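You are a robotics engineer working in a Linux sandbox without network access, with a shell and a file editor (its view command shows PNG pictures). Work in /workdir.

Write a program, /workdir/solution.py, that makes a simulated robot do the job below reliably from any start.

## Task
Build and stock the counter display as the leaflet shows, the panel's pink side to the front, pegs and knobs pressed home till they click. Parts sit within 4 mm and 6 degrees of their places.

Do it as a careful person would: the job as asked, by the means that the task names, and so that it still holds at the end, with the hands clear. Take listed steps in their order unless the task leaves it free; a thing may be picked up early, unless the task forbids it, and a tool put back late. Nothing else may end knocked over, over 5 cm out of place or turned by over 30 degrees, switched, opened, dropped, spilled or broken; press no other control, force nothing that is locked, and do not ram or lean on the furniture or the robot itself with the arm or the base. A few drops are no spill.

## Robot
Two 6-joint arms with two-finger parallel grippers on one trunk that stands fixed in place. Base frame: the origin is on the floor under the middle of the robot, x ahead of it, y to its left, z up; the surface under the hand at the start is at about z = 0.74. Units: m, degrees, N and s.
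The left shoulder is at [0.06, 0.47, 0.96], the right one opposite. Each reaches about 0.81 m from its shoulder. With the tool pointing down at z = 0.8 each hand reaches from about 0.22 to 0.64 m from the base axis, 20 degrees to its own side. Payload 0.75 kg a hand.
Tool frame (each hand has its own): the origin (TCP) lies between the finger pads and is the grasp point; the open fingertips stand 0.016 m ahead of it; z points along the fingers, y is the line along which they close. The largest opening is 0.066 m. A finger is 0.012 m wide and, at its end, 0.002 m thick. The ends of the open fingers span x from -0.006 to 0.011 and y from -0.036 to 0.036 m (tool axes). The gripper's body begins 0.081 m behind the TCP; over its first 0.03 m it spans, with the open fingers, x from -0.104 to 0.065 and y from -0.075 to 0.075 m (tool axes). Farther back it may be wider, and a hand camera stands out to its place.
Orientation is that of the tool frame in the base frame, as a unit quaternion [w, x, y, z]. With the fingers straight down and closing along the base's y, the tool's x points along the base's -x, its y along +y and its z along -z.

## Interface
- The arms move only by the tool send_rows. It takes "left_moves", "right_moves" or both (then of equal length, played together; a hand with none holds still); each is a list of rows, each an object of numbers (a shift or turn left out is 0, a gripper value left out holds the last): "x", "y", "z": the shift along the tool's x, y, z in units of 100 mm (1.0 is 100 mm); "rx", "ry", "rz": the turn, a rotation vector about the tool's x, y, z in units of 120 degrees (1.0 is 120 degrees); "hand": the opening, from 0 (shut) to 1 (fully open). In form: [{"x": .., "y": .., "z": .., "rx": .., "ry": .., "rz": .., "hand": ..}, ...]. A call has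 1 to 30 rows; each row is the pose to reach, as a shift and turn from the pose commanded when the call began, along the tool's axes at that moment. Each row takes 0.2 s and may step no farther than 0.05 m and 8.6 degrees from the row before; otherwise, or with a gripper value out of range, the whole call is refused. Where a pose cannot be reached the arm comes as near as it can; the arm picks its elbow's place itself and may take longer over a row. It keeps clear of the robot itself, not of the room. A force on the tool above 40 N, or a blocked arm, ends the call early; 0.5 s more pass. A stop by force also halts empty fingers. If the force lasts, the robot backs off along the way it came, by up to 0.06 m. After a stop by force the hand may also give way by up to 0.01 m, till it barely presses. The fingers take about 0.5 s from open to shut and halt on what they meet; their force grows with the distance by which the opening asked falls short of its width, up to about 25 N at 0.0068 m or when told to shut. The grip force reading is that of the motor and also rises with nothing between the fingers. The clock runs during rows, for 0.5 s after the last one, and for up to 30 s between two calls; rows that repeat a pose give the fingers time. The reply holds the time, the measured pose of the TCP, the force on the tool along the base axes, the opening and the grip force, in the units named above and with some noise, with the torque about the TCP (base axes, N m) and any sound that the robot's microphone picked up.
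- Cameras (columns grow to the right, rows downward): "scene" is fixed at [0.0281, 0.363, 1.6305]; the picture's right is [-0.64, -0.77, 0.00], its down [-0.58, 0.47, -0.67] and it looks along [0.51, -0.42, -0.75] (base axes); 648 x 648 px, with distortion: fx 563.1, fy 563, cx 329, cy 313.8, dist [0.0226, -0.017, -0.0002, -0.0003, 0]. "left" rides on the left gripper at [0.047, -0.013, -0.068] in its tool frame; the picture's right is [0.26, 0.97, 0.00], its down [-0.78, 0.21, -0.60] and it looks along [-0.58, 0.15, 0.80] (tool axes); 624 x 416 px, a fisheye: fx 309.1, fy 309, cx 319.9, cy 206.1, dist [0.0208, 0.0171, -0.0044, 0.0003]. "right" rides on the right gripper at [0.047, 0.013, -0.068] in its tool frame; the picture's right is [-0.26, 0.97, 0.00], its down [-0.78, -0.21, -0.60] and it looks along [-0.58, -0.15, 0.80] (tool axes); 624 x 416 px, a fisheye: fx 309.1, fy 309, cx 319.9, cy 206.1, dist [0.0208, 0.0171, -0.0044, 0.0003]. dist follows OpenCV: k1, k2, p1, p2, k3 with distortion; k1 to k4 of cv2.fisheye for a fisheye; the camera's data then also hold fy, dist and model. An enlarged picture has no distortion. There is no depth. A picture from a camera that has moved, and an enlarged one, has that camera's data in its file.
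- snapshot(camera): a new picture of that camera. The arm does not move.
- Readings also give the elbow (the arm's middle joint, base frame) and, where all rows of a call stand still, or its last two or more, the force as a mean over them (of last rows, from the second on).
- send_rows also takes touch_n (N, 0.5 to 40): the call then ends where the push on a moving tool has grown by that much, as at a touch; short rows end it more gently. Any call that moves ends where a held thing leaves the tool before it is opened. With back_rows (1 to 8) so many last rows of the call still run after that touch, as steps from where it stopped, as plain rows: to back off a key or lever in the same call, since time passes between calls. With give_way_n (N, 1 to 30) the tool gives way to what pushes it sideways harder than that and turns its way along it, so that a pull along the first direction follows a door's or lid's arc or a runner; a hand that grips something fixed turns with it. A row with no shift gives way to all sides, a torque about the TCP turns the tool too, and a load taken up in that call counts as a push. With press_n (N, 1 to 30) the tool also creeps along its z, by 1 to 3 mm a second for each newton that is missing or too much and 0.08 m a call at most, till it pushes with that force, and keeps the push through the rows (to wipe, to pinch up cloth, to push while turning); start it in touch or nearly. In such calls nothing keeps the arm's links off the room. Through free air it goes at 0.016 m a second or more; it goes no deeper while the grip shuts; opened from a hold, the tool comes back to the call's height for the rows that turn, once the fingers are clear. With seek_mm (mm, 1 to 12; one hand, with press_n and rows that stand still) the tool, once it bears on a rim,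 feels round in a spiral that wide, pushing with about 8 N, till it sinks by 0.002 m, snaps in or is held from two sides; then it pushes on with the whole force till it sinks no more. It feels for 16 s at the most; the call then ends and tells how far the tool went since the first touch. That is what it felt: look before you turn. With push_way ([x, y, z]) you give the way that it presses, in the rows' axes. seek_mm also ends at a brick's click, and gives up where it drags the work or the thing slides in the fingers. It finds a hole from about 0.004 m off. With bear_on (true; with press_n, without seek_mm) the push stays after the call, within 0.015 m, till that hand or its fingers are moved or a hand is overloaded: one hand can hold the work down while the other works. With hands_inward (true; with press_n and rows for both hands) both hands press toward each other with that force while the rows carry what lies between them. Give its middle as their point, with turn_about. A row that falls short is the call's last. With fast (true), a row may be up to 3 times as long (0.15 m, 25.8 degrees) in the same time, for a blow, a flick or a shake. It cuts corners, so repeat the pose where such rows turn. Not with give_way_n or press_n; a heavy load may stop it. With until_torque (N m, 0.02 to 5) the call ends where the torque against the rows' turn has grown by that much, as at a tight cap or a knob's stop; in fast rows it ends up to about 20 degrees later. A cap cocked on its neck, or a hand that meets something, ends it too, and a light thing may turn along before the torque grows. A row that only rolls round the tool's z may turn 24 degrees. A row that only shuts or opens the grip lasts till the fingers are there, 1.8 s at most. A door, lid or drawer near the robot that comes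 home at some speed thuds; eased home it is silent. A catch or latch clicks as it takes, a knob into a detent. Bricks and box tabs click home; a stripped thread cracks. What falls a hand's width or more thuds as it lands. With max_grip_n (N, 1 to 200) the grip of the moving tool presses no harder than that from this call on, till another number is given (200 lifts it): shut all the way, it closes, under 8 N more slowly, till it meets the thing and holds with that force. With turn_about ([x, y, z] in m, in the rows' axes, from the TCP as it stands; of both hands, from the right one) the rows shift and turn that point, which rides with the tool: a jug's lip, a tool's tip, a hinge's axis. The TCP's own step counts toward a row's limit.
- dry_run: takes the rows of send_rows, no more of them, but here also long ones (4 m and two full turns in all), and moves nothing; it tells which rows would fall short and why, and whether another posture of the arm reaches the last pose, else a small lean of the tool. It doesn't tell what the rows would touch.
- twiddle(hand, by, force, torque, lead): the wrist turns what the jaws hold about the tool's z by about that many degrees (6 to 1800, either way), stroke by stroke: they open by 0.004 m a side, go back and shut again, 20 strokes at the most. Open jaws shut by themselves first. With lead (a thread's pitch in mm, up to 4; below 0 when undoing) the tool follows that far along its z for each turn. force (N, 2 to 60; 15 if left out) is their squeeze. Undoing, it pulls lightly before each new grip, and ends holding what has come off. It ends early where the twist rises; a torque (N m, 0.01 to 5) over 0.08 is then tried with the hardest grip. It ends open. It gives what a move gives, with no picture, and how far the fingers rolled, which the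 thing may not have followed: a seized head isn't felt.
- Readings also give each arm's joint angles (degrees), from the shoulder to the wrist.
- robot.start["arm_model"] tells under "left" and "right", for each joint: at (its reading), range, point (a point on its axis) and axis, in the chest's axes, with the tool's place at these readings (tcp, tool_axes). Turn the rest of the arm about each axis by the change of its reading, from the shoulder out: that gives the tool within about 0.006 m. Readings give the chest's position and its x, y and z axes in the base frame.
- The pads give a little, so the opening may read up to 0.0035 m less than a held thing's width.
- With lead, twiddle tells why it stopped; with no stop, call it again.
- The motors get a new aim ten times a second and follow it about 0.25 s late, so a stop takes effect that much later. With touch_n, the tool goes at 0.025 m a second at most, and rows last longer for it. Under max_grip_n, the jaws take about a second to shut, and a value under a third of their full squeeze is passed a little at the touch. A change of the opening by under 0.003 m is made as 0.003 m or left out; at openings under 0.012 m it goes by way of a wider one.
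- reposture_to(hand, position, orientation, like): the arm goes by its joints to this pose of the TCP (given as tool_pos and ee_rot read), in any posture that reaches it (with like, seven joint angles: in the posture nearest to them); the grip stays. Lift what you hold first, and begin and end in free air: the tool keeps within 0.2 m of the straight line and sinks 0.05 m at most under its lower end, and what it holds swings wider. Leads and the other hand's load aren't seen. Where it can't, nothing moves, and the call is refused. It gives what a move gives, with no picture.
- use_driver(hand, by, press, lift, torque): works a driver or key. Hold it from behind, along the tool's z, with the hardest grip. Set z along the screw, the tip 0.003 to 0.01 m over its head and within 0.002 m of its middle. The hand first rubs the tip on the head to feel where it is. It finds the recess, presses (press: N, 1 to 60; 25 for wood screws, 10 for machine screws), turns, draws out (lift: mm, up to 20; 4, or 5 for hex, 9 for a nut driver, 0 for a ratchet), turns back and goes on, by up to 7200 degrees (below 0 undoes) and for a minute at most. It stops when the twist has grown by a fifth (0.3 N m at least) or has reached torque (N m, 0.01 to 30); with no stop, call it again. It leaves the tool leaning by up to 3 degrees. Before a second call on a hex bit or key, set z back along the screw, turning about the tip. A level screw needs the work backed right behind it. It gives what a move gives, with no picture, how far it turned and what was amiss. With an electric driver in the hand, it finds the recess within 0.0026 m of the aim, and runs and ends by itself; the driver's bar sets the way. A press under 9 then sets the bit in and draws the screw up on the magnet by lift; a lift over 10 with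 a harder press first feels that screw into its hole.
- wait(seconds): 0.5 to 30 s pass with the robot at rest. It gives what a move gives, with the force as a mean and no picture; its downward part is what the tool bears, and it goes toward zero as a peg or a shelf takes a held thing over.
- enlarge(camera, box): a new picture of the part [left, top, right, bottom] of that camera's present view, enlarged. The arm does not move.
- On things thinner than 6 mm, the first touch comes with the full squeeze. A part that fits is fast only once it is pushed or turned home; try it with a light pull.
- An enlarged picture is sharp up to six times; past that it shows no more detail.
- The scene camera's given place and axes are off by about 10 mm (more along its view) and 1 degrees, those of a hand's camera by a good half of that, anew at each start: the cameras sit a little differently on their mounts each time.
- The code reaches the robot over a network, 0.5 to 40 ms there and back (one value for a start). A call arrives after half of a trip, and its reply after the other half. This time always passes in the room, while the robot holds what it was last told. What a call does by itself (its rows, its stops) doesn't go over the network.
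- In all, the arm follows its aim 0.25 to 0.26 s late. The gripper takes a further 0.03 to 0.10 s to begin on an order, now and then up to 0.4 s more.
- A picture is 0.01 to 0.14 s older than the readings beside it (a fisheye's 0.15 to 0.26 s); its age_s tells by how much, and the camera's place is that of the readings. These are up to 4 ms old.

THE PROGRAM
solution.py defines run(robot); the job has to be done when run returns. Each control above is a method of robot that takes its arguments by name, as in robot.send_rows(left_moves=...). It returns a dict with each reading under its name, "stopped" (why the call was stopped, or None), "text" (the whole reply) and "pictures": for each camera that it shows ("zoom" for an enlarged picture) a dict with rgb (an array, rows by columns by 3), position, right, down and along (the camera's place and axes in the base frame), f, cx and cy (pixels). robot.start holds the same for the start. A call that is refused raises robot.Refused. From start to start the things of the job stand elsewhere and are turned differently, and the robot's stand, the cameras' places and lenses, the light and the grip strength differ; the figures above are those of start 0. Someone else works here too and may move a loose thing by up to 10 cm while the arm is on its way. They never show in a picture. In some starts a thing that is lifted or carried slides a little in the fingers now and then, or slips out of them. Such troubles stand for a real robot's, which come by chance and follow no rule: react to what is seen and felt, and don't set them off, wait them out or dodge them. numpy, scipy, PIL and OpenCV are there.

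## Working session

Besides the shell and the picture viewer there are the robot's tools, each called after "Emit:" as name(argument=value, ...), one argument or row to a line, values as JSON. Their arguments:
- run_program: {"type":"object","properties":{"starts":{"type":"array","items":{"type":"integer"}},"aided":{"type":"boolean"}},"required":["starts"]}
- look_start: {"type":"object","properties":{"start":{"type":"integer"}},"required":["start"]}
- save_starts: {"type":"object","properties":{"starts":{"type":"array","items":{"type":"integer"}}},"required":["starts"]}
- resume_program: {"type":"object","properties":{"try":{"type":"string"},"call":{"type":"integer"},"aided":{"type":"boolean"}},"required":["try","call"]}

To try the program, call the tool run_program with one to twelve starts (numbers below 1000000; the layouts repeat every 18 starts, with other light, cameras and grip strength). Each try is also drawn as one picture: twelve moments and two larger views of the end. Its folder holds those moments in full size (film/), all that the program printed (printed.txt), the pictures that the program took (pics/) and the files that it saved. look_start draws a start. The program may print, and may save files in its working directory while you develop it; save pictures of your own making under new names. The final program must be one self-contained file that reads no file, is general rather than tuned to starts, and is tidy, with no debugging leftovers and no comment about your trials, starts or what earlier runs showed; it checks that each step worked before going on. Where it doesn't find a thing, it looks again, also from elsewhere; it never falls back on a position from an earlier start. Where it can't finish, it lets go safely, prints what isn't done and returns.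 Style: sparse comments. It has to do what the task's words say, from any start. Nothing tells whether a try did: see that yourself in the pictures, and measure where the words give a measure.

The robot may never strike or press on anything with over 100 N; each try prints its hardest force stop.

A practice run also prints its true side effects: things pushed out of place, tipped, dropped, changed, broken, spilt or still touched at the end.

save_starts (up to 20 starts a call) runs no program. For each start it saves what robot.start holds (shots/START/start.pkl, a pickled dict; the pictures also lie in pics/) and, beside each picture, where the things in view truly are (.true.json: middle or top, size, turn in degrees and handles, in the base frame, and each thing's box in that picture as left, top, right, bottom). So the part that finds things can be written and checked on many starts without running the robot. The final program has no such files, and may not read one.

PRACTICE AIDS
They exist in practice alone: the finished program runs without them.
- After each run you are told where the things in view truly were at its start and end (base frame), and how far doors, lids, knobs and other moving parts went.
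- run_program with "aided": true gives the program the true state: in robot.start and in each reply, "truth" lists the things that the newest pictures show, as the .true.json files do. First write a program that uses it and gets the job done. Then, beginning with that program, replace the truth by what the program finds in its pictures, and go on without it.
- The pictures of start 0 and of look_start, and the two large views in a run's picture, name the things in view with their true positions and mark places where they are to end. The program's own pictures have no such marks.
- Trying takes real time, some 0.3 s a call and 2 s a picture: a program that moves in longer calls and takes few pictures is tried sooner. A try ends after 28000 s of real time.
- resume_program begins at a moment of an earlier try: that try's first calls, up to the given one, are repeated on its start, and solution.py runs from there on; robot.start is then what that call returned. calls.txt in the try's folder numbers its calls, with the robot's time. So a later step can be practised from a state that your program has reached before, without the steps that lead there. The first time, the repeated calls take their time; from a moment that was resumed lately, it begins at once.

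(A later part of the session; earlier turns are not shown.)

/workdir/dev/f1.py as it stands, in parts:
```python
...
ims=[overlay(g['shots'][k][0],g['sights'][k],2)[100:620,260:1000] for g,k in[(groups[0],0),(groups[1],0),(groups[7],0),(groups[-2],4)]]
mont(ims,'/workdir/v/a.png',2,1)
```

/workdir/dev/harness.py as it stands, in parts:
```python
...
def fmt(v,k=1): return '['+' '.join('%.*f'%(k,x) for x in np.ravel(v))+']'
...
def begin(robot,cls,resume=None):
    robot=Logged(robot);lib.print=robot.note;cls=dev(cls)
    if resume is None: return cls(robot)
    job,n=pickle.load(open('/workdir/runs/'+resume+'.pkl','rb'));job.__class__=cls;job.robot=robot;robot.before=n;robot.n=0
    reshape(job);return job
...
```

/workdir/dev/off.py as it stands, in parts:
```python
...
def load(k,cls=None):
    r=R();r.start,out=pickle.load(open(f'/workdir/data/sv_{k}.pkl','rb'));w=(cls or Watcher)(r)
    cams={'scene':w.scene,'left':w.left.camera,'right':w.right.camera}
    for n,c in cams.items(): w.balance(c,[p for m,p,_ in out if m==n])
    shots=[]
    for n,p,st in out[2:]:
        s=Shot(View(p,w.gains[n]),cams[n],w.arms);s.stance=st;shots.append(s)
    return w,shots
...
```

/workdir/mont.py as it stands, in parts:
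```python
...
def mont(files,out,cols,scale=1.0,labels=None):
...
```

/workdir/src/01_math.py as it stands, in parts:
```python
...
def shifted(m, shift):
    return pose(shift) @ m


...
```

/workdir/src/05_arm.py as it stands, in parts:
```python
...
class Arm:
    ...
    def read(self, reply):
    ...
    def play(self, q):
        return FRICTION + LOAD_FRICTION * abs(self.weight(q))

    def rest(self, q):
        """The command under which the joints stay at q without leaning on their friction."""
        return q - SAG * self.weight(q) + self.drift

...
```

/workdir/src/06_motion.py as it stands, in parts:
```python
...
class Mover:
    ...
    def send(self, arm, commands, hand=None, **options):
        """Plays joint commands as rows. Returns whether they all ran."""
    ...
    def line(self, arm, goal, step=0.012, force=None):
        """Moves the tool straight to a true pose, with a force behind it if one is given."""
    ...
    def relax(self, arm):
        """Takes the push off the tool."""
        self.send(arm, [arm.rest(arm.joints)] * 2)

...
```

```bash
cd /workdir; cat > solution.py <<'EOF'
import sys; sys.path.insert(0,'/workdir/dev')
from harness import *
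def run(robot):
    job=begin(robot,Builder,'021_start3/hover');arm=job.left;out=[]
    job.line(arm,shifted(arm.tool.pose,.03*Z));job.relax(arm)
    q0=arm.joints.copy();c0=arm.rest(q0)
    # slow triangle ramps on all joints at once, read after each small step
    amp=np.array([.4,1.3,.8,.6,.6,.6])*DEG
    for rows,n in((2,14),(1,10),(4,7)):
        for s in np.r_[np.linspace(0,1,n//2+1)[1:],np.linspace(1,-1,n+1)[1:],np.linspace(-1,0,n//2+1)[1:]]:
            c=c0+s*amp;job.send(arm,[c]*rows);out.append((rows,c,arm.joints.copy(),arm.rest(arm.joints),job.robot.last['t']))
    pickle.dump((out,q0,arm.play(q0)),open('/workdir/data/ramp.pkl','wb'))
EOF
```

```text
(no output)
```

Emit:
resume_program(
  try="021_start3",
  call=136,
)

```text
start 3: the program ran to its end; ended at 300 s after 63 calls; force stops 0; side effects: show post is still touched; picture: runs/024_start3/film.png
truly, at the start (base frame, m): display base middle [0.566, -0.106, 0.757], turned -87.0 degrees; grooved post middle [0.555, 0.28, 0.854], turned -180.0 degrees; grooved post middle [0.555, 0.21, 0.854], turned -180.0 degrees; pink peg panel middle [0.746, 0.2, 0.81], turned -90.0 degrees; header sign middle [0.695, 0.2, 0.769], turned -90.0 degrees; red hair tie card middle [0.625, -0.442, 0.784], turned -90.0 degrees; yellow hair tie card middle [0.565, -0.358, 0.784], turned -90.0 degrees; blue hair tie card middle [0.625, -0.358, 0.784], turned -90.0 degrees; purple hair tie card middle [0.565, -0.442, 0.784], turned -90.0 degrees; black elastics tub middle [0.41, -0.153, 0.761], turned 78.0 degrees; orange elastics tub middle [0.589, 0.129, 0.761], turned -105.0 degrees; green elastics tub middle [0.328, -0.154, 0.761], turned -139.0 degrees; pink post knob middle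 [0.46, 0.248, 0.76], turned -90.0 degrees; pink post knob middle [0.361, 0.002, 0.752], turned 44.0 degrees; display peg middle [0.466, -0.331, 0.761], turned -90.0 degrees; display peg middle [0.466, -0.377, 0.761], turned -90.0 degrees
truly, at the end (base frame, m): display base middle [0.361, -0.009, 0.757], turned -87.0 degrees; grooved post middle [0.555, 0.28, 0.854], turned -180.0 degrees; grooved post middle [0.42, -0.146, 0.934], turned 93.0 degrees; pink peg panel middle [0.746, 0.2, 0.81], turned -90.0 degrees; header sign middle [0.695, 0.2, 0.769], turned -90.0 degrees; red hair tie card middle [0.625, -0.442, 0.784], turned -90.0 degrees; yellow hair tie card middle [0.565, -0.358, 0.784], turned -90.0 degrees; blue hair tie card middle [0.625, -0.358, 0.784], turned -90.0 degrees; purple hair tie card middle [0.565, -0.442, 0.784], turned -90.0 degrees; black elastics tub middle [0.34, -0.32, 0.761], turned 18.0 degrees; orange elastics tub middle [0.379, 0.241, 0.761], turned -105.0 degrees; green elastics tub middle [0.261, -0.301, 0.761], turned -169.0 degrees; pink post knob middle [0.46, 0.248, 0.76], turned -90.0 degrees; pink post knob middle [0.28, 0.238, 0.752], turned -16.0 degrees; display peg middle [0.466, -0.331, 0.761], turned -90.0 degrees; display peg middle [0.466, -0.377, 0.761], turned -90.0 degrees
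```

```bash
cd /workdir/dev; cat > r1.py <<'EOF'
from harness import *
out,q0,play=pickle.load(open('../data/ramp.pkl','rb'))
print(fmt(q0/DEG),fmt(play/DEG,2))
W=560;ims=[]
for j in range(6):
    im=np.full((400,W,3),255,np.uint8);c=np.array([o[1][j] for o in out]);r=np.array([o[3][j] for o in out]);m=(c.max()+c.min())/2;a=np.ptp(c)/2
    P=lambda v:np.column_stack([np.linspace(10,W-10,len(v)),200-(v-m)/a*170]).astype(np.int32)
    for g in np.arange(-15,16)*.1*DEG:
        y=int(200-g/a*170);cv2.line(im,(0,y),(W,y),(225,225,225))
    cv2.polylines(im,[P(c)],False,(255,0,0));cv2.polylines(im,[P(r)],False,(0,0,255))
    for p in P(r): cv2.circle(im,tuple(map(int,p)),2,(0,0,200),-1)
    ims.append(im)
mont(ims,'../v/a.png',3,1)
EOF
python3 r1.py
```

```text
[51.8 48.6 58.3 61.4 33.0 102.4] [0.13 1.30 0.40 0.15 0.20 0.18]
```

View /workdir/v/a.png

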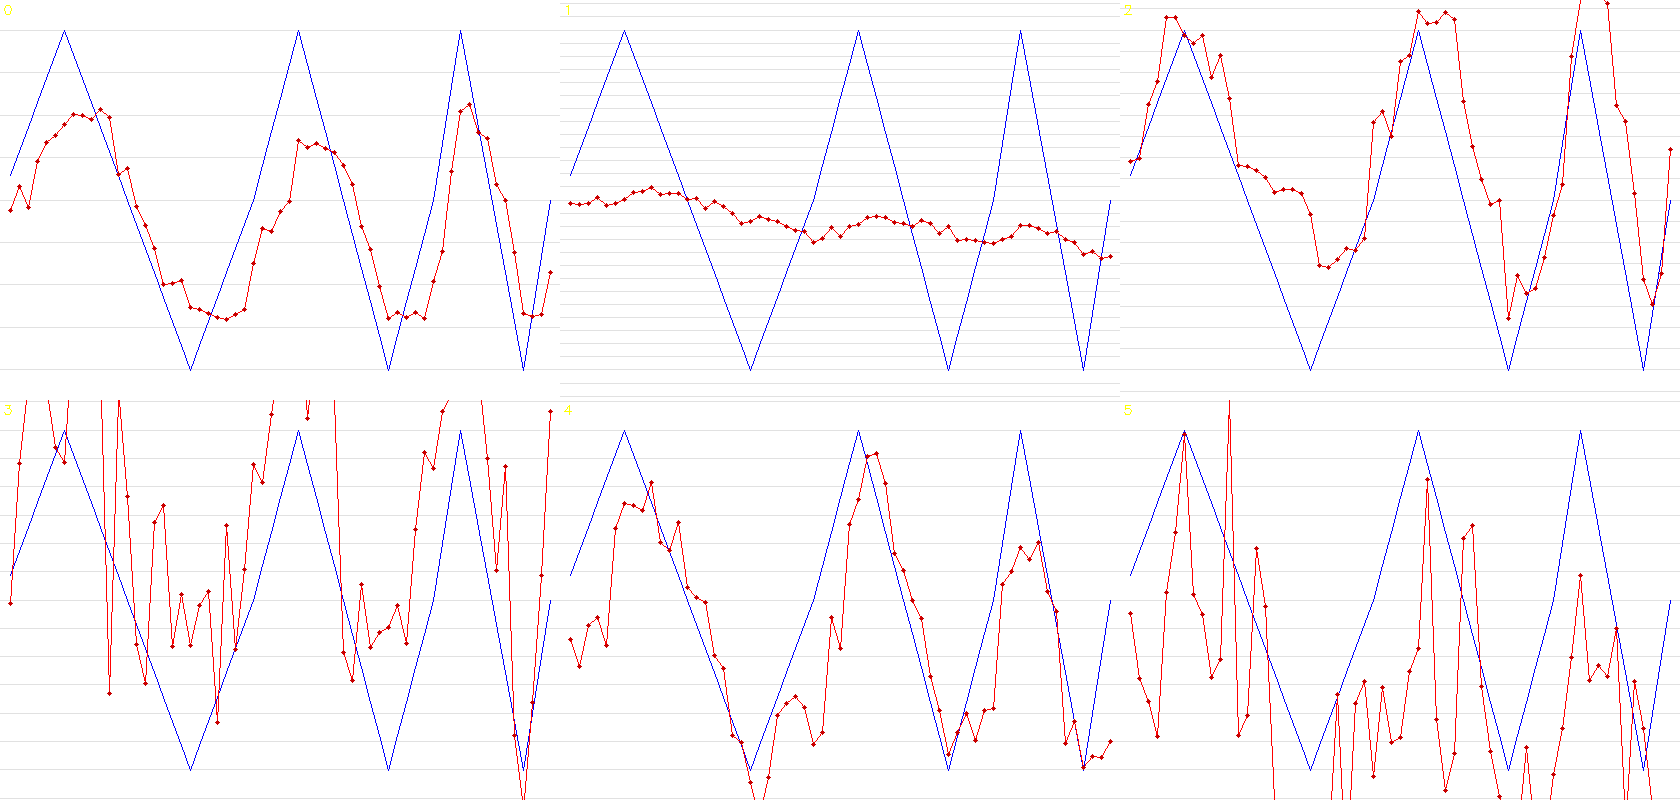

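```bash
cd /workdir; cat > solution.py <<'EOF'
import sys; sys.path.insert(0,'/workdir/dev')
from harness import *
def run(robot):
    job=begin(robot,Builder,'021_start3/hover');arm=job.left;out=[]
    job.line(arm,shifted(arm.tool.pose,.03*Z));job.relax(arm)
    q0=arm.joints.copy();c0=arm.rest(q0)
    amp=np.array([.4,0,1.,1.,1.,0])*DEG;W=np.array([0,0,0,0,0,2.])*DEG
    for mode in (0,1,2):
        n=16
        for s in (np.r_[np.linspace(0,1,n//2+1)[1:],np.linspace(1,-1,n+1)[1:],np.linspace(-1,0,n//2+1)[1:]] if mode<2 else np.zeros(12)):
            c=c0+s*amp;job.send(arm,[c+W,c] if mode==1 else [c,c]);r=job.robot.last
            out.append((mode,c,arm.joints.copy(),arm.rest(arm.joints),np.delete(r['left_joint angles'],2)*DEG,r['left_tool_pos']))
    pickle.dump((out,q0,arm.play(q0)),open('/workdir/data/ramp.pkl','wb'))
EOF
cd dev; python3 - <<'EOF'
s=open('r1.py').read()
s=s.replace("a=np.ptp(c)/2","a=max(np.ptp(c)/2,.8*DEG)*1.1;raw=np.array([o[4][j]+o[3][j]-o[2][j] for o in out])").replace("    ims.append(im)","    cv2.polylines(im,[P(raw)],False,(0,160,0));ims.append(im)").replace("W=560","W=800").replace("png',3,1","png',2,1")
open('r1.py','w').write(s)
EOF
```

```text
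(no output)
```

Emit:
resume_program(
  try="021_start3",
  call=136,
)

```text
start 3: the program ran to its end; ended at 313 s after 78 calls; force stops 0; side effects: show post is still touched; picture: runs/025_start3/film.png
truly, at the start (base frame, m): display base middle [0.566, -0.106, 0.757], turned -87.0 degrees; grooved post middle [0.555, 0.28, 0.854], turned -180.0 degrees; grooved post middle [0.555, 0.21, 0.854], turned -180.0 degrees; pink peg panel middle [0.746, 0.2, 0.81], turned -90.0 degrees; header sign middle [0.695, 0.2, 0.769], turned -90.0 degrees; red hair tie card middle [0.625, -0.442, 0.784], turned -90.0 degrees; yellow hair tie card middle [0.565, -0.358, 0.784], turned -90.0 degrees; blue hair tie card middle [0.625, -0.358, 0.784], turned -90.0 degrees; purple hair tie card middle [0.565, -0.442, 0.784], turned -90.0 degrees; black elastics tub middle [0.41, -0.153, 0.761], turned 78.0 degrees; orange elastics tub middle [0.589, 0.129, 0.761], turned -105.0 degrees; green elastics tub middle [0.328, -0.154, 0.761], turned -139.0 degrees; pink post knob middle [0.46, 0.248, 0.76], turned -90.0 degrees; pink post knob middle [0.361, 0.002, 0.752], turned 44.0 degrees; display peg middle [0.466, -0.331, 0.761], turned -90.0 degrees; display peg middle [0.466, -0.377, 0.761], turned -90.0 degrees
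truly, at the end (base frame, m): display base middle [0.361, -0.009, 0.757], turned -87.0 degrees; grooved post middle [0.555, 0.28, 0.854], turned -180.0 degrees; grooved post middle [0.419, -0.147, 0.935], turned 93.0 degrees; pink peg panel middle [0.746, 0.2, 0.81], turned -90.0 degrees; header sign middle [0.695, 0.2, 0.769], turned -90.0 degrees; red hair tie card middle [0.625, -0.442, 0.784], turned -90.0 degrees; yellow hair tie card middle [0.565, -0.358, 0.784], turned -90.0 degrees; blue hair tie card middle [0.625, -0.358, 0.784], turned -90.0 degrees; purple hair tie card middle [0.565, -0.442, 0.784], turned -90.0 degrees; black elastics tub middle [0.34, -0.32, 0.761], turned 18.0 degrees; orange elastics tub middle [0.379, 0.241, 0.761], turned -105.0 degrees; green elastics tub middle [0.261, -0.301, 0.761], turned -169.0 degrees; pink post knob middle [0.46, 0.248, 0.76], turned -90.0 degrees; pink post knob middle [0.28, 0.238, 0.752], turned -16.0 degrees; display peg middle [0.466, -0.331, 0.761], turned -90.0 degrees; display peg middle [0.466, -0.377, 0.761], turned -90.0 degrees
```

```bash
cd /workdir/dev; python3 r1.py
```

```text
[51.8 48.5 58.5 61.5 32.8 102.4] [0.13 1.30 0.40 0.15 0.20 0.18]
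```

View /workdir/v/a.png

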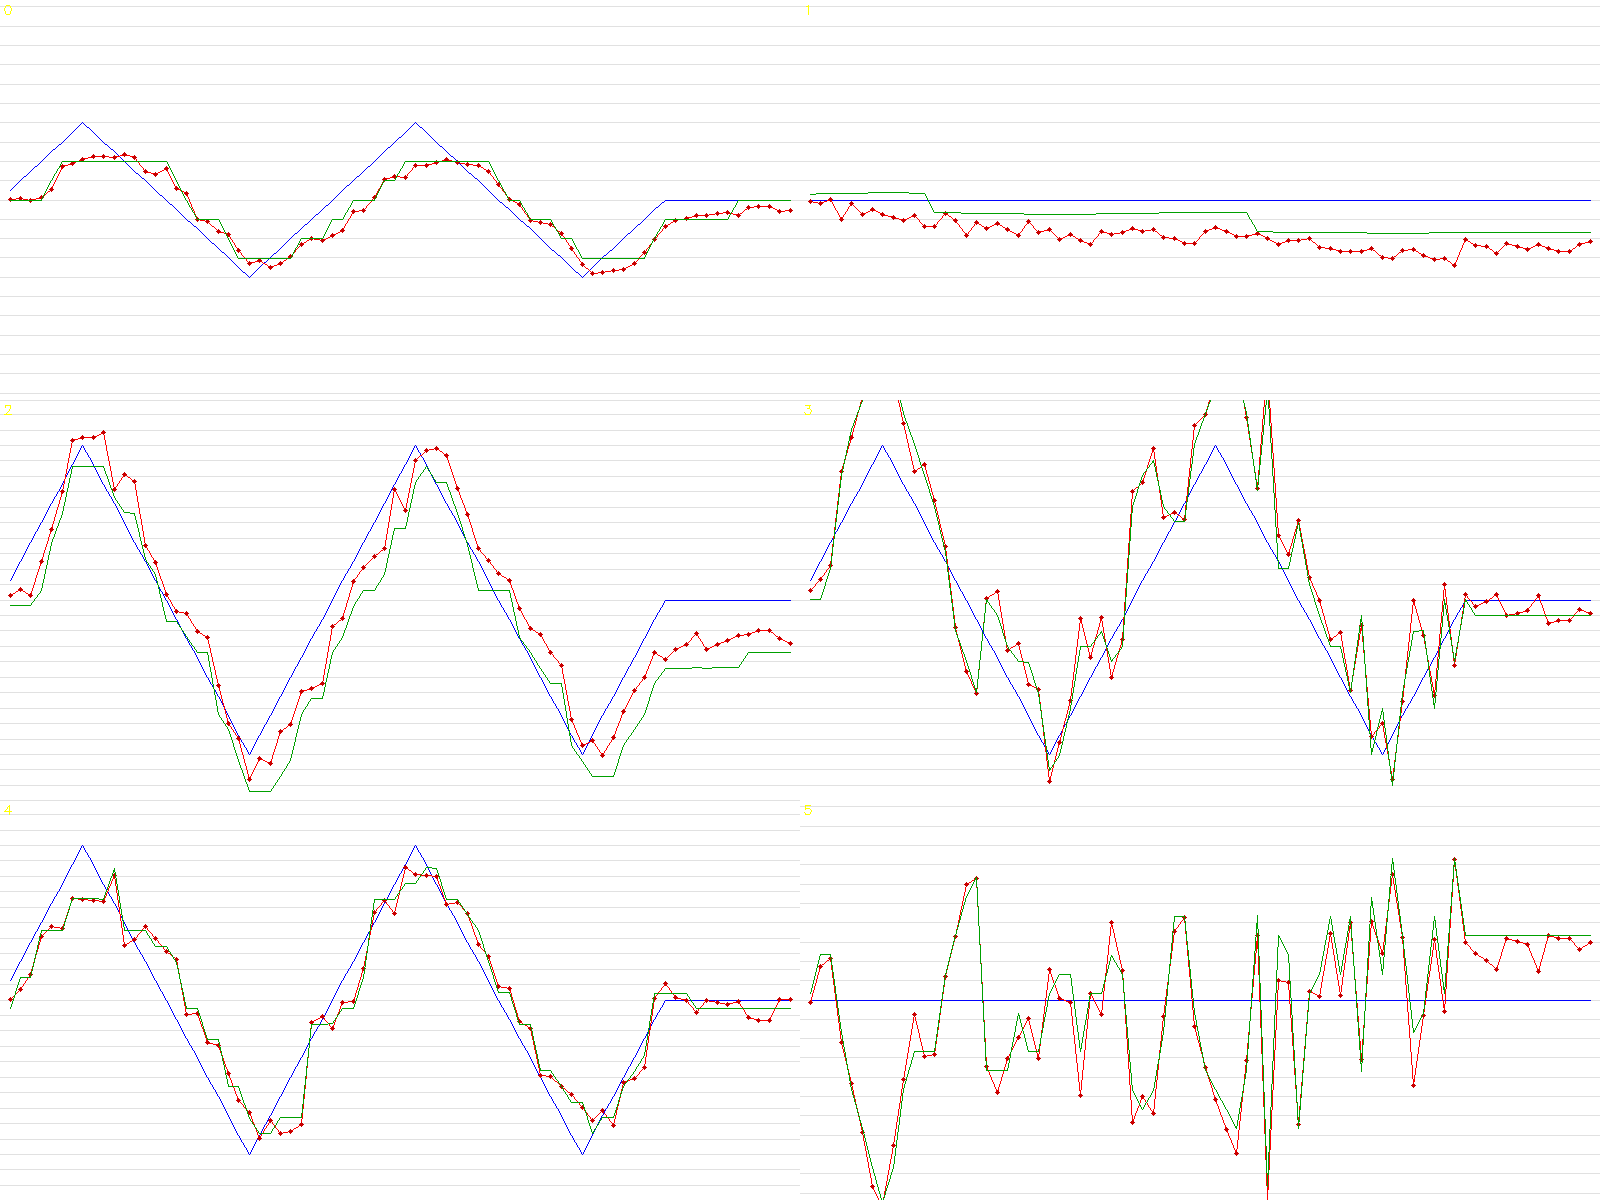

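```bash
cd /workdir; wc -l src/*.py dev/*.py; cat src/01_math.py src/02_parts.py
```

```text
   275 src/01_math.py
   114 src/02_parts.py
   216 src/03_vision.py
    91 src/04_belief.py
   156 src/05_arm.py
   226 src/06_motion.py
   198 src/07_looking.py
   203 src/08_finding.py
   159 src/09_handling.py
   185 src/10_base.py
    56 src/11_mating.py
    39 src/12_build.py
    11 dev/an0.py
    31 dev/an1.py
    11 dev/an2.py
    30 dev/an3.py
    13 dev/an4.py
    38 dev/c1.py
     9 dev/d1.py
    18 dev/d2.py
    17 dev/d3.py
    21 dev/d4.py
    16 dev/d5.py
    21 dev/d6.py
    17 dev/d7.py
    17 dev/d8.py
    25 dev/d9.py
    26 dev/dry.py
     9 dev/e1.py
    38 dev/f1.py
    45 dev/f2.py
    30 dev/f3.py
    15 dev/h1.py
    14 dev/h2.py
    61 dev/harness.py
   123 dev/k0.py
    12 dev/kn.py
    79 dev/lib.py
    22 dev/log.py
    60 dev/m0.py
    31 dev/m1.py
    18 dev/m2.py
    10 dev/m3.py
    15 dev/m4.py
    17 dev/off.py
    30 dev/p1.py
    13 dev/r1.py
    39 dev/s1.py
     8 dev/t1.py
  2928 total
"""Builds and stocks the counter display with two arms, guided by its own pictures."""
import copy
import functools
import itertools

import cv2
import numpy as np
from scipy.sparse.csgraph import dijkstra
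from scipy.spatial import ConvexHull
from scipy.spatial.distance import cdist
from scipy.spatial.transform import Rotation

MM = 1e-3
DEG = np.pi / 180
X, Y, Z = np.eye(3)
TABLE = 0.74
RNG = np.random.default_rng(0)


class Trouble(Exception):
    """A step that did not work."""


# ---------------------------------------------------------------- geometry

def unit(v):
    v = np.asarray(v, float)
    return v / np.maximum(np.linalg.norm(v, axis=-1, keepdims=True), 1e-12)


def norm(v):
    return np.linalg.norm(v, axis=-1)


def rot(vector):
    return Rotation.from_rotvec(vector).as_matrix()


def rotvec(matrix):
    return Rotation.from_matrix(matrix).as_rotvec()


def pose(position=(0, 0, 0), rotation=np.eye(3)):
    m = np.zeros(np.broadcast_shapes(np.shape(position)[:-1], np.shape(rotation)[:-2]) + (4, 4))
    m[..., :3, :3], m[..., :3, 3], m[..., 3, 3] = rotation, position, 1
    return m


def turn(vector):
    return pose(rotation=rot(vector))


def spin(axis, angles):
    """Rotation matrices about one of the coordinate axes."""
    i, j = (axis + 1) % 3, (axis + 2) % 3
    m = np.zeros(np.shape(angles) + (3, 3))
    m[..., axis, axis] = 1
    m[..., i, i] = m[..., j, j] = np.cos(angles)
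    m[..., j, i], m[..., i, j] = np.sin(angles), -np.sin(angles)
    return m


def inv(m):
    back = np.swapaxes(m[..., :3, :3], -1, -2)
    return pose(-(back @ m[..., :3, 3:])[..., 0], back)


def apply(m, points):
    if np.ndim(points) == 1:
        return m[..., :3, :3] @ np.asarray(points) + m[..., :3, 3]
    return np.asarray(points) @ np.swapaxes(m[..., :3, :3], -1, -2) + m[..., None, :3, 3]


def nudge(twist):
    return pose(twist[:3], rot(twist[3:]))


def offset(a, b):
    """The shift and turn, in a's axes, that lead from pose a to pose b."""
    d = inv(a) @ b
    return np.r_[d[:3, 3], rotvec(d[:3, :3])]


def shifted(m, shift):
    return pose(shift) @ m


def adjoint(m):
    """Carries a twist from the frame m to the frame in which m is given."""
    r = m[:3, :3]
    return np.block([[r, np.cross(m[:3, 3], r.T).T], [np.zeros((3, 3)), r]])


def frame(position, z, y):
    z = unit(z)
    y = unit(y - z * (y * z).sum(-1, keepdims=True))
    return pose(position, np.stack(np.broadcast_arrays(np.cross(y, z), y, z), -1))


def between(a, b, shares):
    """Poses on the straight way from a to b."""
    shares = np.asarray(shares, float)[:, None]
    return pose(a[:3, 3] + shares * (b - a)[:3, 3], a[:3, :3] @ rot(shares * offset(a, b)[3:]))


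def alignment(a, b):
    """The smallest rotation that takes direction a to direction b."""
    return rot(unit(np.cross(a, b) + 1e-9 * np.cross(a, (0.3, 0.5, 0.8))) * angle_between(a, b))


def grid(*axes):
    return np.stack(np.meshgrid(*axes, indexing="ij"), -1).reshape(-1, len(axes))


def variances(shift, twist):
    """A covariance from spreads in mm and degrees."""
    return np.diag(np.r_[np.ones(3) * shift * MM, np.ones(3) * twist * DEG] ** 2)


def heading(angle):
    return np.stack([np.cos(angle), np.sin(angle), np.zeros(np.shape(angle))], -1)


def bearing(v):
    return np.arctan2(v[..., 1], v[..., 0])


def wrap(angle):
    return (angle + np.pi) % (2 * np.pi) - np.pi


def angle_between(a, b):
    return np.arccos(np.clip((unit(a) * unit(b)).sum(-1), -1, 1))


def aim(position, azimuth, tilt, roll=0.0):
    """A tool pose that points down, leaned by tilt towards azimuth and rolled about itself."""
    return pose(position, spin(2, azimuth) @ spin(1, np.pi - tilt) @ spin(2, roll))


# ---------------------------------------------------------------- shapes

class Solid:
    """A convex piece, kept as half spaces."""

    def __init__(self, corners):
        self.corners = np.asarray(corners, float)
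        planes = ConvexHull(self.corners).equations
        self.planes = planes[np.unique(planes.round(6), axis=0, return_index=True)[1]]
        self.centre = (self.corners.min(0) + self.corners.max(0)) / 2
        self.radius = norm(self.corners - self.centre).max()

    def distance(self, points):
        return (points @ self.planes[:, :3].T + self.planes[:, 3]).max(-1)

    def blocks(self, points, eye):
        """Whether the piece lies between each point and the eye."""
        way = eye - points
        along = np.clip(((self.centre - points) * way).sum(1) / (way * way).sum(1), 0, 1)
        near = norm(points + along[:, None] * way - self.centre) < self.radius
        height = points[near] @ self.planes[:, :3].T + self.planes[:, 3]
        slope = way[near] @ self.planes[:, :3].T
        t = -height / np.where(abs(slope) < 1e-12, 1e-12, slope)
        enter = np.where(slope <= -1e-12, t, 0).max(1, initial=0)
        leave = np.where(slope > -1e-12, t, 1).min(1, initial=1)
        near[near] = enter < leave
        return near


class Shape:
    """A part's solids, and the edges and round outlines by which a picture shows it. Sizes in mm."""

    def __init__(self, colour, spacing=1.0, roughness=0.12):
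        self.colour, self.spacing, self.roughness = colour, spacing * MM, roughness * MM
        self.solids, self.rods, self.creases = [], [], []
        self.marks = np.zeros((0, 4, 3))  # point, tangent and the normals of the two faces
        self.groups = np.zeros(0, int)

    def _add(self, marks):
        self.marks = np.concatenate([self.marks, marks])
        self.groups = np.r_[self.groups, np.full(len(marks), self.groups.max(initial=-1) + 1)]
        return self

    def edge(self, a, b, first, second):
        a, b = np.array(a) * MM, np.array(b) * MM
        n = max(2, int(norm(b - a) / self.spacing))
        return self._add(np.array([[a + (b - a) * (i + 0.5) / n, unit(b - a), unit(first), unit(second)]
                                   for i in range(n)]))

    def block(self, corners, edges=True):
        solid = Solid(np.array(corners) * MM)
        self.solids.append(solid)
        on = abs(solid.corners @ solid.planes[:, :3].T + solid.planes[:, 3]) < 1e-7
        for i, j in itertools.combinations(range(len(solid.planes)), 2):
            ends = solid.corners[on[:, i] & on[:, j]] / MM
            if edges and len(ends) == 2:
                self.edge(*ends, solid.planes[i, :3], solid.planes[j, :3])
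        return self

    def box(self, xs, ys, zs, edges=True):
        return self.block(list(itertools.product(xs, ys, zs)), edges)

    def arcs(self, radius, z, first, second):
        """Marks on a circle round the z axis; the faces' normals are given by their radial and axial parts."""
        spokes = ring_of(Z, max(16, int(2 * np.pi * radius * MM / self.spacing)))
        marks = [(radius * spokes + z * Z) * MM, np.cross(Z, spokes)] + [unit(a * spokes + b * Z) for a, b in (first, second)]
        return np.array_split(np.stack(marks, 1), 4)

    def hole(self, centre, face, radius, chamfer=0.0):
        """The rim of a round hole in a face."""
        turned = alignment(Z, face)
        for marks in self.arcs(radius, 0, (-chamfer, 1), (-1, 0)):
            self._add(marks @ turned.T + np.outer((1, 0, 0, 0), centre) * MM)
        return self

    def lathe(self, *profile, sharp=()):
        """A convex piece turned round the z axis, from (radius, z) points that rise. Only the sharp ones of
        them show as edges where they aren't on the outline."""
        profile = np.array(profile, float)
        self.solids.append(Solid([(r * s + z * Z) * MM for r, z in profile for s in ring_of(Z, 12)]))
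        self.rods += [np.r_[a, b] * MM for a, b in zip(profile, profile[1:])]
        normals = [(0, -1), *np.diff(profile, axis=0)[:, ::-1] * [1, -1], (0, 1)]
        for k, (radius, z) in enumerate(profile):
            for marks in self.arcs(radius, z, normals[k], normals[k + 1]) if radius else ():
                self._add(marks) if k in sharp else self.creases.append(marks)
        return self

    def distance(self, points):
        return np.min([s.distance(points) for s in self.solids], axis=0)

    def radius(self):
        return max(solid.radius for solid in self.solids)

    def beads(self):
        """Small spheres (x, y, z, radius) that stand in for the shape while it is carried."""
        beads = []
        for solid in self.solids:
            on = abs(solid.corners @ solid.planes[:, :3].T + solid.planes[:, 3]) < 1e-7
            for i, j in itertools.combinations(range(len(on)), 2):
                a, b = solid.corners[[i, j]]
                if (on[i] & on[j]).sum() > 1:
                    beads += [np.r_[c, 0] for c in np.linspace(a, b, int(norm(b - a) / 0.012) + 2)]
        beads = np.array(beads)
        return beads[np.unique((beads / 0.004).round(), axis=0, return_index=True)[1]]

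    def joined(self):
        """Drops the edges that lie in a joint between two pieces; holes are added after this."""
        point, _, first, second = self.marks.transpose(1, 0, 2)
        keep = (self.distance(point + 2e-4 * (first - 0.3 * second)) > 0) & \
               (self.distance(point + 2e-4 * (second - 0.3 * first)) > 0)
        self.marks, self.groups = self.marks[keep], self.groups[keep]
        return self

    def outline(self, eye):
        """Edge marks and their groups as seen from eye, round outlines included."""
        extra = [marks[((marks[:, 2:] * (eye - marks[:, :1])).sum(-1) > 0).sum(1) == 1] for marks in self.creases]
        for r0, z0, r1, z1 in self.rods:
            taper = (r0 - r1) / (z1 - z0)
            cosine = (r0 - (eye[2] - z0) * taper) / max(norm(eye[:2]), 1e-9)
            for side in (-1, 1) if abs(cosine) < 0.95 else ():
                spoke = heading(bearing(eye) + side * np.arccos(cosine))
                a, b = r0 * spoke + z0 * Z, r1 * spoke + z1 * Z
                n = max(2, int(norm(b - a) / self.spacing))
                normal, lean = unit(spoke + taper * Z), 1e-3 * unit(eye - a)
                extra.append(np.array([[a + (b - a) * (i + 0.5) / n, unit(b - a), normal + lean, normal - lean]
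                                       for i in range(n)]))
        groups = [np.full(len(marks), 1000 + k) for k, marks in enumerate(extra)]
        return np.concatenate([self.marks] + extra), np.concatenate([self.groups] + groups)


def ring_of(axis, n):
    a = unit(np.cross(axis, X if abs(axis[0]) < 0.8 else Y))
    angles = (np.arange(n) * 2 * np.pi / n)[:, None]
    return a * np.cos(angles) + np.cross(axis, a) * np.sin(angles)


# ---------------------------------------------------------------- the parts (mm)

BASE_HEIGHT, SOCKET_U, SOCKET_V = 34.0, 142.0, 48.0
WELLS, WELL_V, WELL_DEPTH = (-75.0, 0.0, 75.0), -40.0, 12.0
POST_HEIGHT, TENON_X, TENON_LENGTH = 185.0, 4.0, 26.0
PANEL_HEIGHT, HEADER_HEIGHT = 131.0, 50.0
HOLES, HOLE_DROP = (-96.0, -32.0, 32.0, 96.0), 16.5
CARD_HOLE = 14.5
KNOB_FLAT = 12.5


def ball(radius, z, angle):
    return [(round(radius * np.sin(a), 3), z - radius * np.cos(a)) for a in np.arange(0, angle + 1, 18) * DEG]


def base_shape():
    """x runs along the base, y to its rear; the origin is the middle of its top."""
    shape = Shape("white", 2.0).box((-165, 165), (-75, 75), (-BASE_HEIGHT, 0))
    for u in (-SOCKET_U, SOCKET_U):
        for a, b in ((X, Y), (Y, -X), (-X, -Y), (-Y, X)):
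            middle = np.array([u, SOCKET_V, 0]) + 8.2 * a
            shape.edge(middle - 8.0 * b, middle + 8.0 * b, Z, -a)
    for u in WELLS:
        shape.hole((u, WELL_V, 0), Z, 22.2)
    return shape


def post_shape():
    """x is the way the groove opens; the origin is the foot of the dowel."""
    foot = -POST_HEIGHT
    shape = Shape("wood", 1.5).box((-8, 8), (-11, 11), (foot, 0))
    for s in (-1, 1):
        shape.block([(x, s * y, z) for x in (8, 15.9) for y, z in ((11, 0), (4.6, 0), (3, -3.7), (3, foot), (11, foot))])
    shape.block([(TENON_X + a * half, b * half, foot - drop) for a, b in grid((-1, 1), (-1, 1))
                 for half, drop in ((8, 0), (8, TENON_LENGTH - 3), (6.5, TENON_LENGTH))])
    return shape.joined().lathe((2.8, 0), (2.8, 8), (1.55, 10), sharp=(2,))


def panel_shape():
    """x runs along the panel, y to its rear; the origin is the middle of its top edge."""
    shape = Shape("pink", 1.5).box((-136.5, 136.5), (-2.5, 2.5), (-PANEL_HEIGHT, 0))
    for u in HOLES:
        shape.hole((u, -2.5, -HOLE_DROP), -Y, 3.3)
    return shape


def header_shape():
    return Shape("white", 2.0).box((-136.5, 136.5), (-2.5, 2.5), (-HEADER_HEIGHT, 0))


def peg_shape():
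    """z runs towards the stub; the origin is the face of the collar that meets the panel."""
    shape = Shape("steel", 0.7).lathe((9.5, -3), (9.5, 0), sharp=(0, 1)).lathe((4.75, -43), (4.75, -3))
    return shape.lathe((3.8, 0), (3.8, 4.5)).lathe(*ball(5.8, -46.5, 126))


def card_shape(colour):
    """y runs to the card's back; the origin is the middle of its hole."""
    shape = Shape(colour, 1.0).box((-24, 24), (-1, 1), (CARD_HOLE - 82, CARD_HOLE))
    shape.box((-28, 28), (-5, 5), (CARD_HOLE - 72, CARD_HOLE - 42), edges=False).joined()
    return shape.hole((0, -1, 0), -Y, 7.5).hole((0, 1, 0), Y, 7.5)


def knob_shape():
    """Nearly a ball; the origin is its middle, and the hole opens towards -z."""
    return Shape("pink", 1.5, 0.8).lathe(*ball(13.2, 0, 180))


def tub_shape(colour):
    """The origin is the middle of the lid's top."""
    shape = Shape(colour, 1.0).lathe((21, -9), (21, 0), sharp=(0, 1))
    shape.solids.append(Solid([(z * Z + 20 * s) * MM for z in (-42, -9) for s in ring_of(Z, 12)]))
    return shape


def rack_shape(half_length, half_width, height):
    """A block that is screwed down by a tab at each end."""
    shape = Shape("wood").box((-half_length, half_length), (-half_width, half_width), (0, height), False)
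    return shape.box((-half_length - 24, half_length + 24), (-11, 11), (0, 6), False)


def fingers_shape(width):
    """The fingers' outline as the hand's own camera sees it, in the tool frame."""
    shape = Shape("finger", 0.8)
    corners = np.array([(13.5, 12.0, -8), (8.7, 1.5, 16), (8.7, 0, 16), (-1.1, -0.15, 15.65), (-11.8, 2.8, -14)])
    front, back, inner, outer = (1, 0, 0.35), (-1, 0, 0.33), (0, -1, -0.08), (0, 1, 0.3)
    for side in (-1, 1):
        flip = np.array([1, side, 1])
        line = (corners + Y * width / MM / 2) * flip
        for i, (first, second) in enumerate(((front, outer), (front, Z), (inner, Z), (inner, back))):
            shape.edge(line[i], line[i + 1], flip * first, flip * second)
    return shape


def finger_beads():
    """Spheres that fill one finger, whose tip's inner face lies at y = 0."""
    beads = []
    for z in (15, 12, 8.5, 4, -1.5, -8, -16, -26, -38, -50, -64):
        left, right = np.interp(z, (-64, -52, -14, 16), (-22, -29, -11.8, -1.1)), np.interp(z, (-64, -52, -35, 16), (22, 33, 21, 8.7))
        inner, outer = 0.094 * (16 - z), np.interp(z, (-64, -40, -8, 16), (28, 24, 12, 1.5))
        radius = (outer - inner) / 2
        count = int((right - left) / max(1.6 * radius, 3.5)) + 1
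        beads += [(x, inner + radius, z, radius) for x in np.linspace(left + radius, right - radius, count)]
    return np.array(beads) * MM


def palm_beads(side):
    """Spheres that fill the gripper's body, both cameras and the wrist."""
    beads = [(x, y, -84, 15) for x in (-8, 5) for y in np.linspace(-64, 64, 9)]
    beads += [(x, 0, -110, 27) for x in (-18, 0)] + [(-52, 0, -122, 17), (26, 0, -94, 14)]
    beads += [(x, y, z, 15) for x, z in ((-72, -123), (-78, -108), (-93, -115), (-94, -105)) for y in (-10, 10)]
    beads += [(55, -15 * side, -77, 13), (38, -10 * side, -84, 9), (0, 0, -150, 40), (0, 0, -195, 36)]
    return np.array(beads) * MM
```

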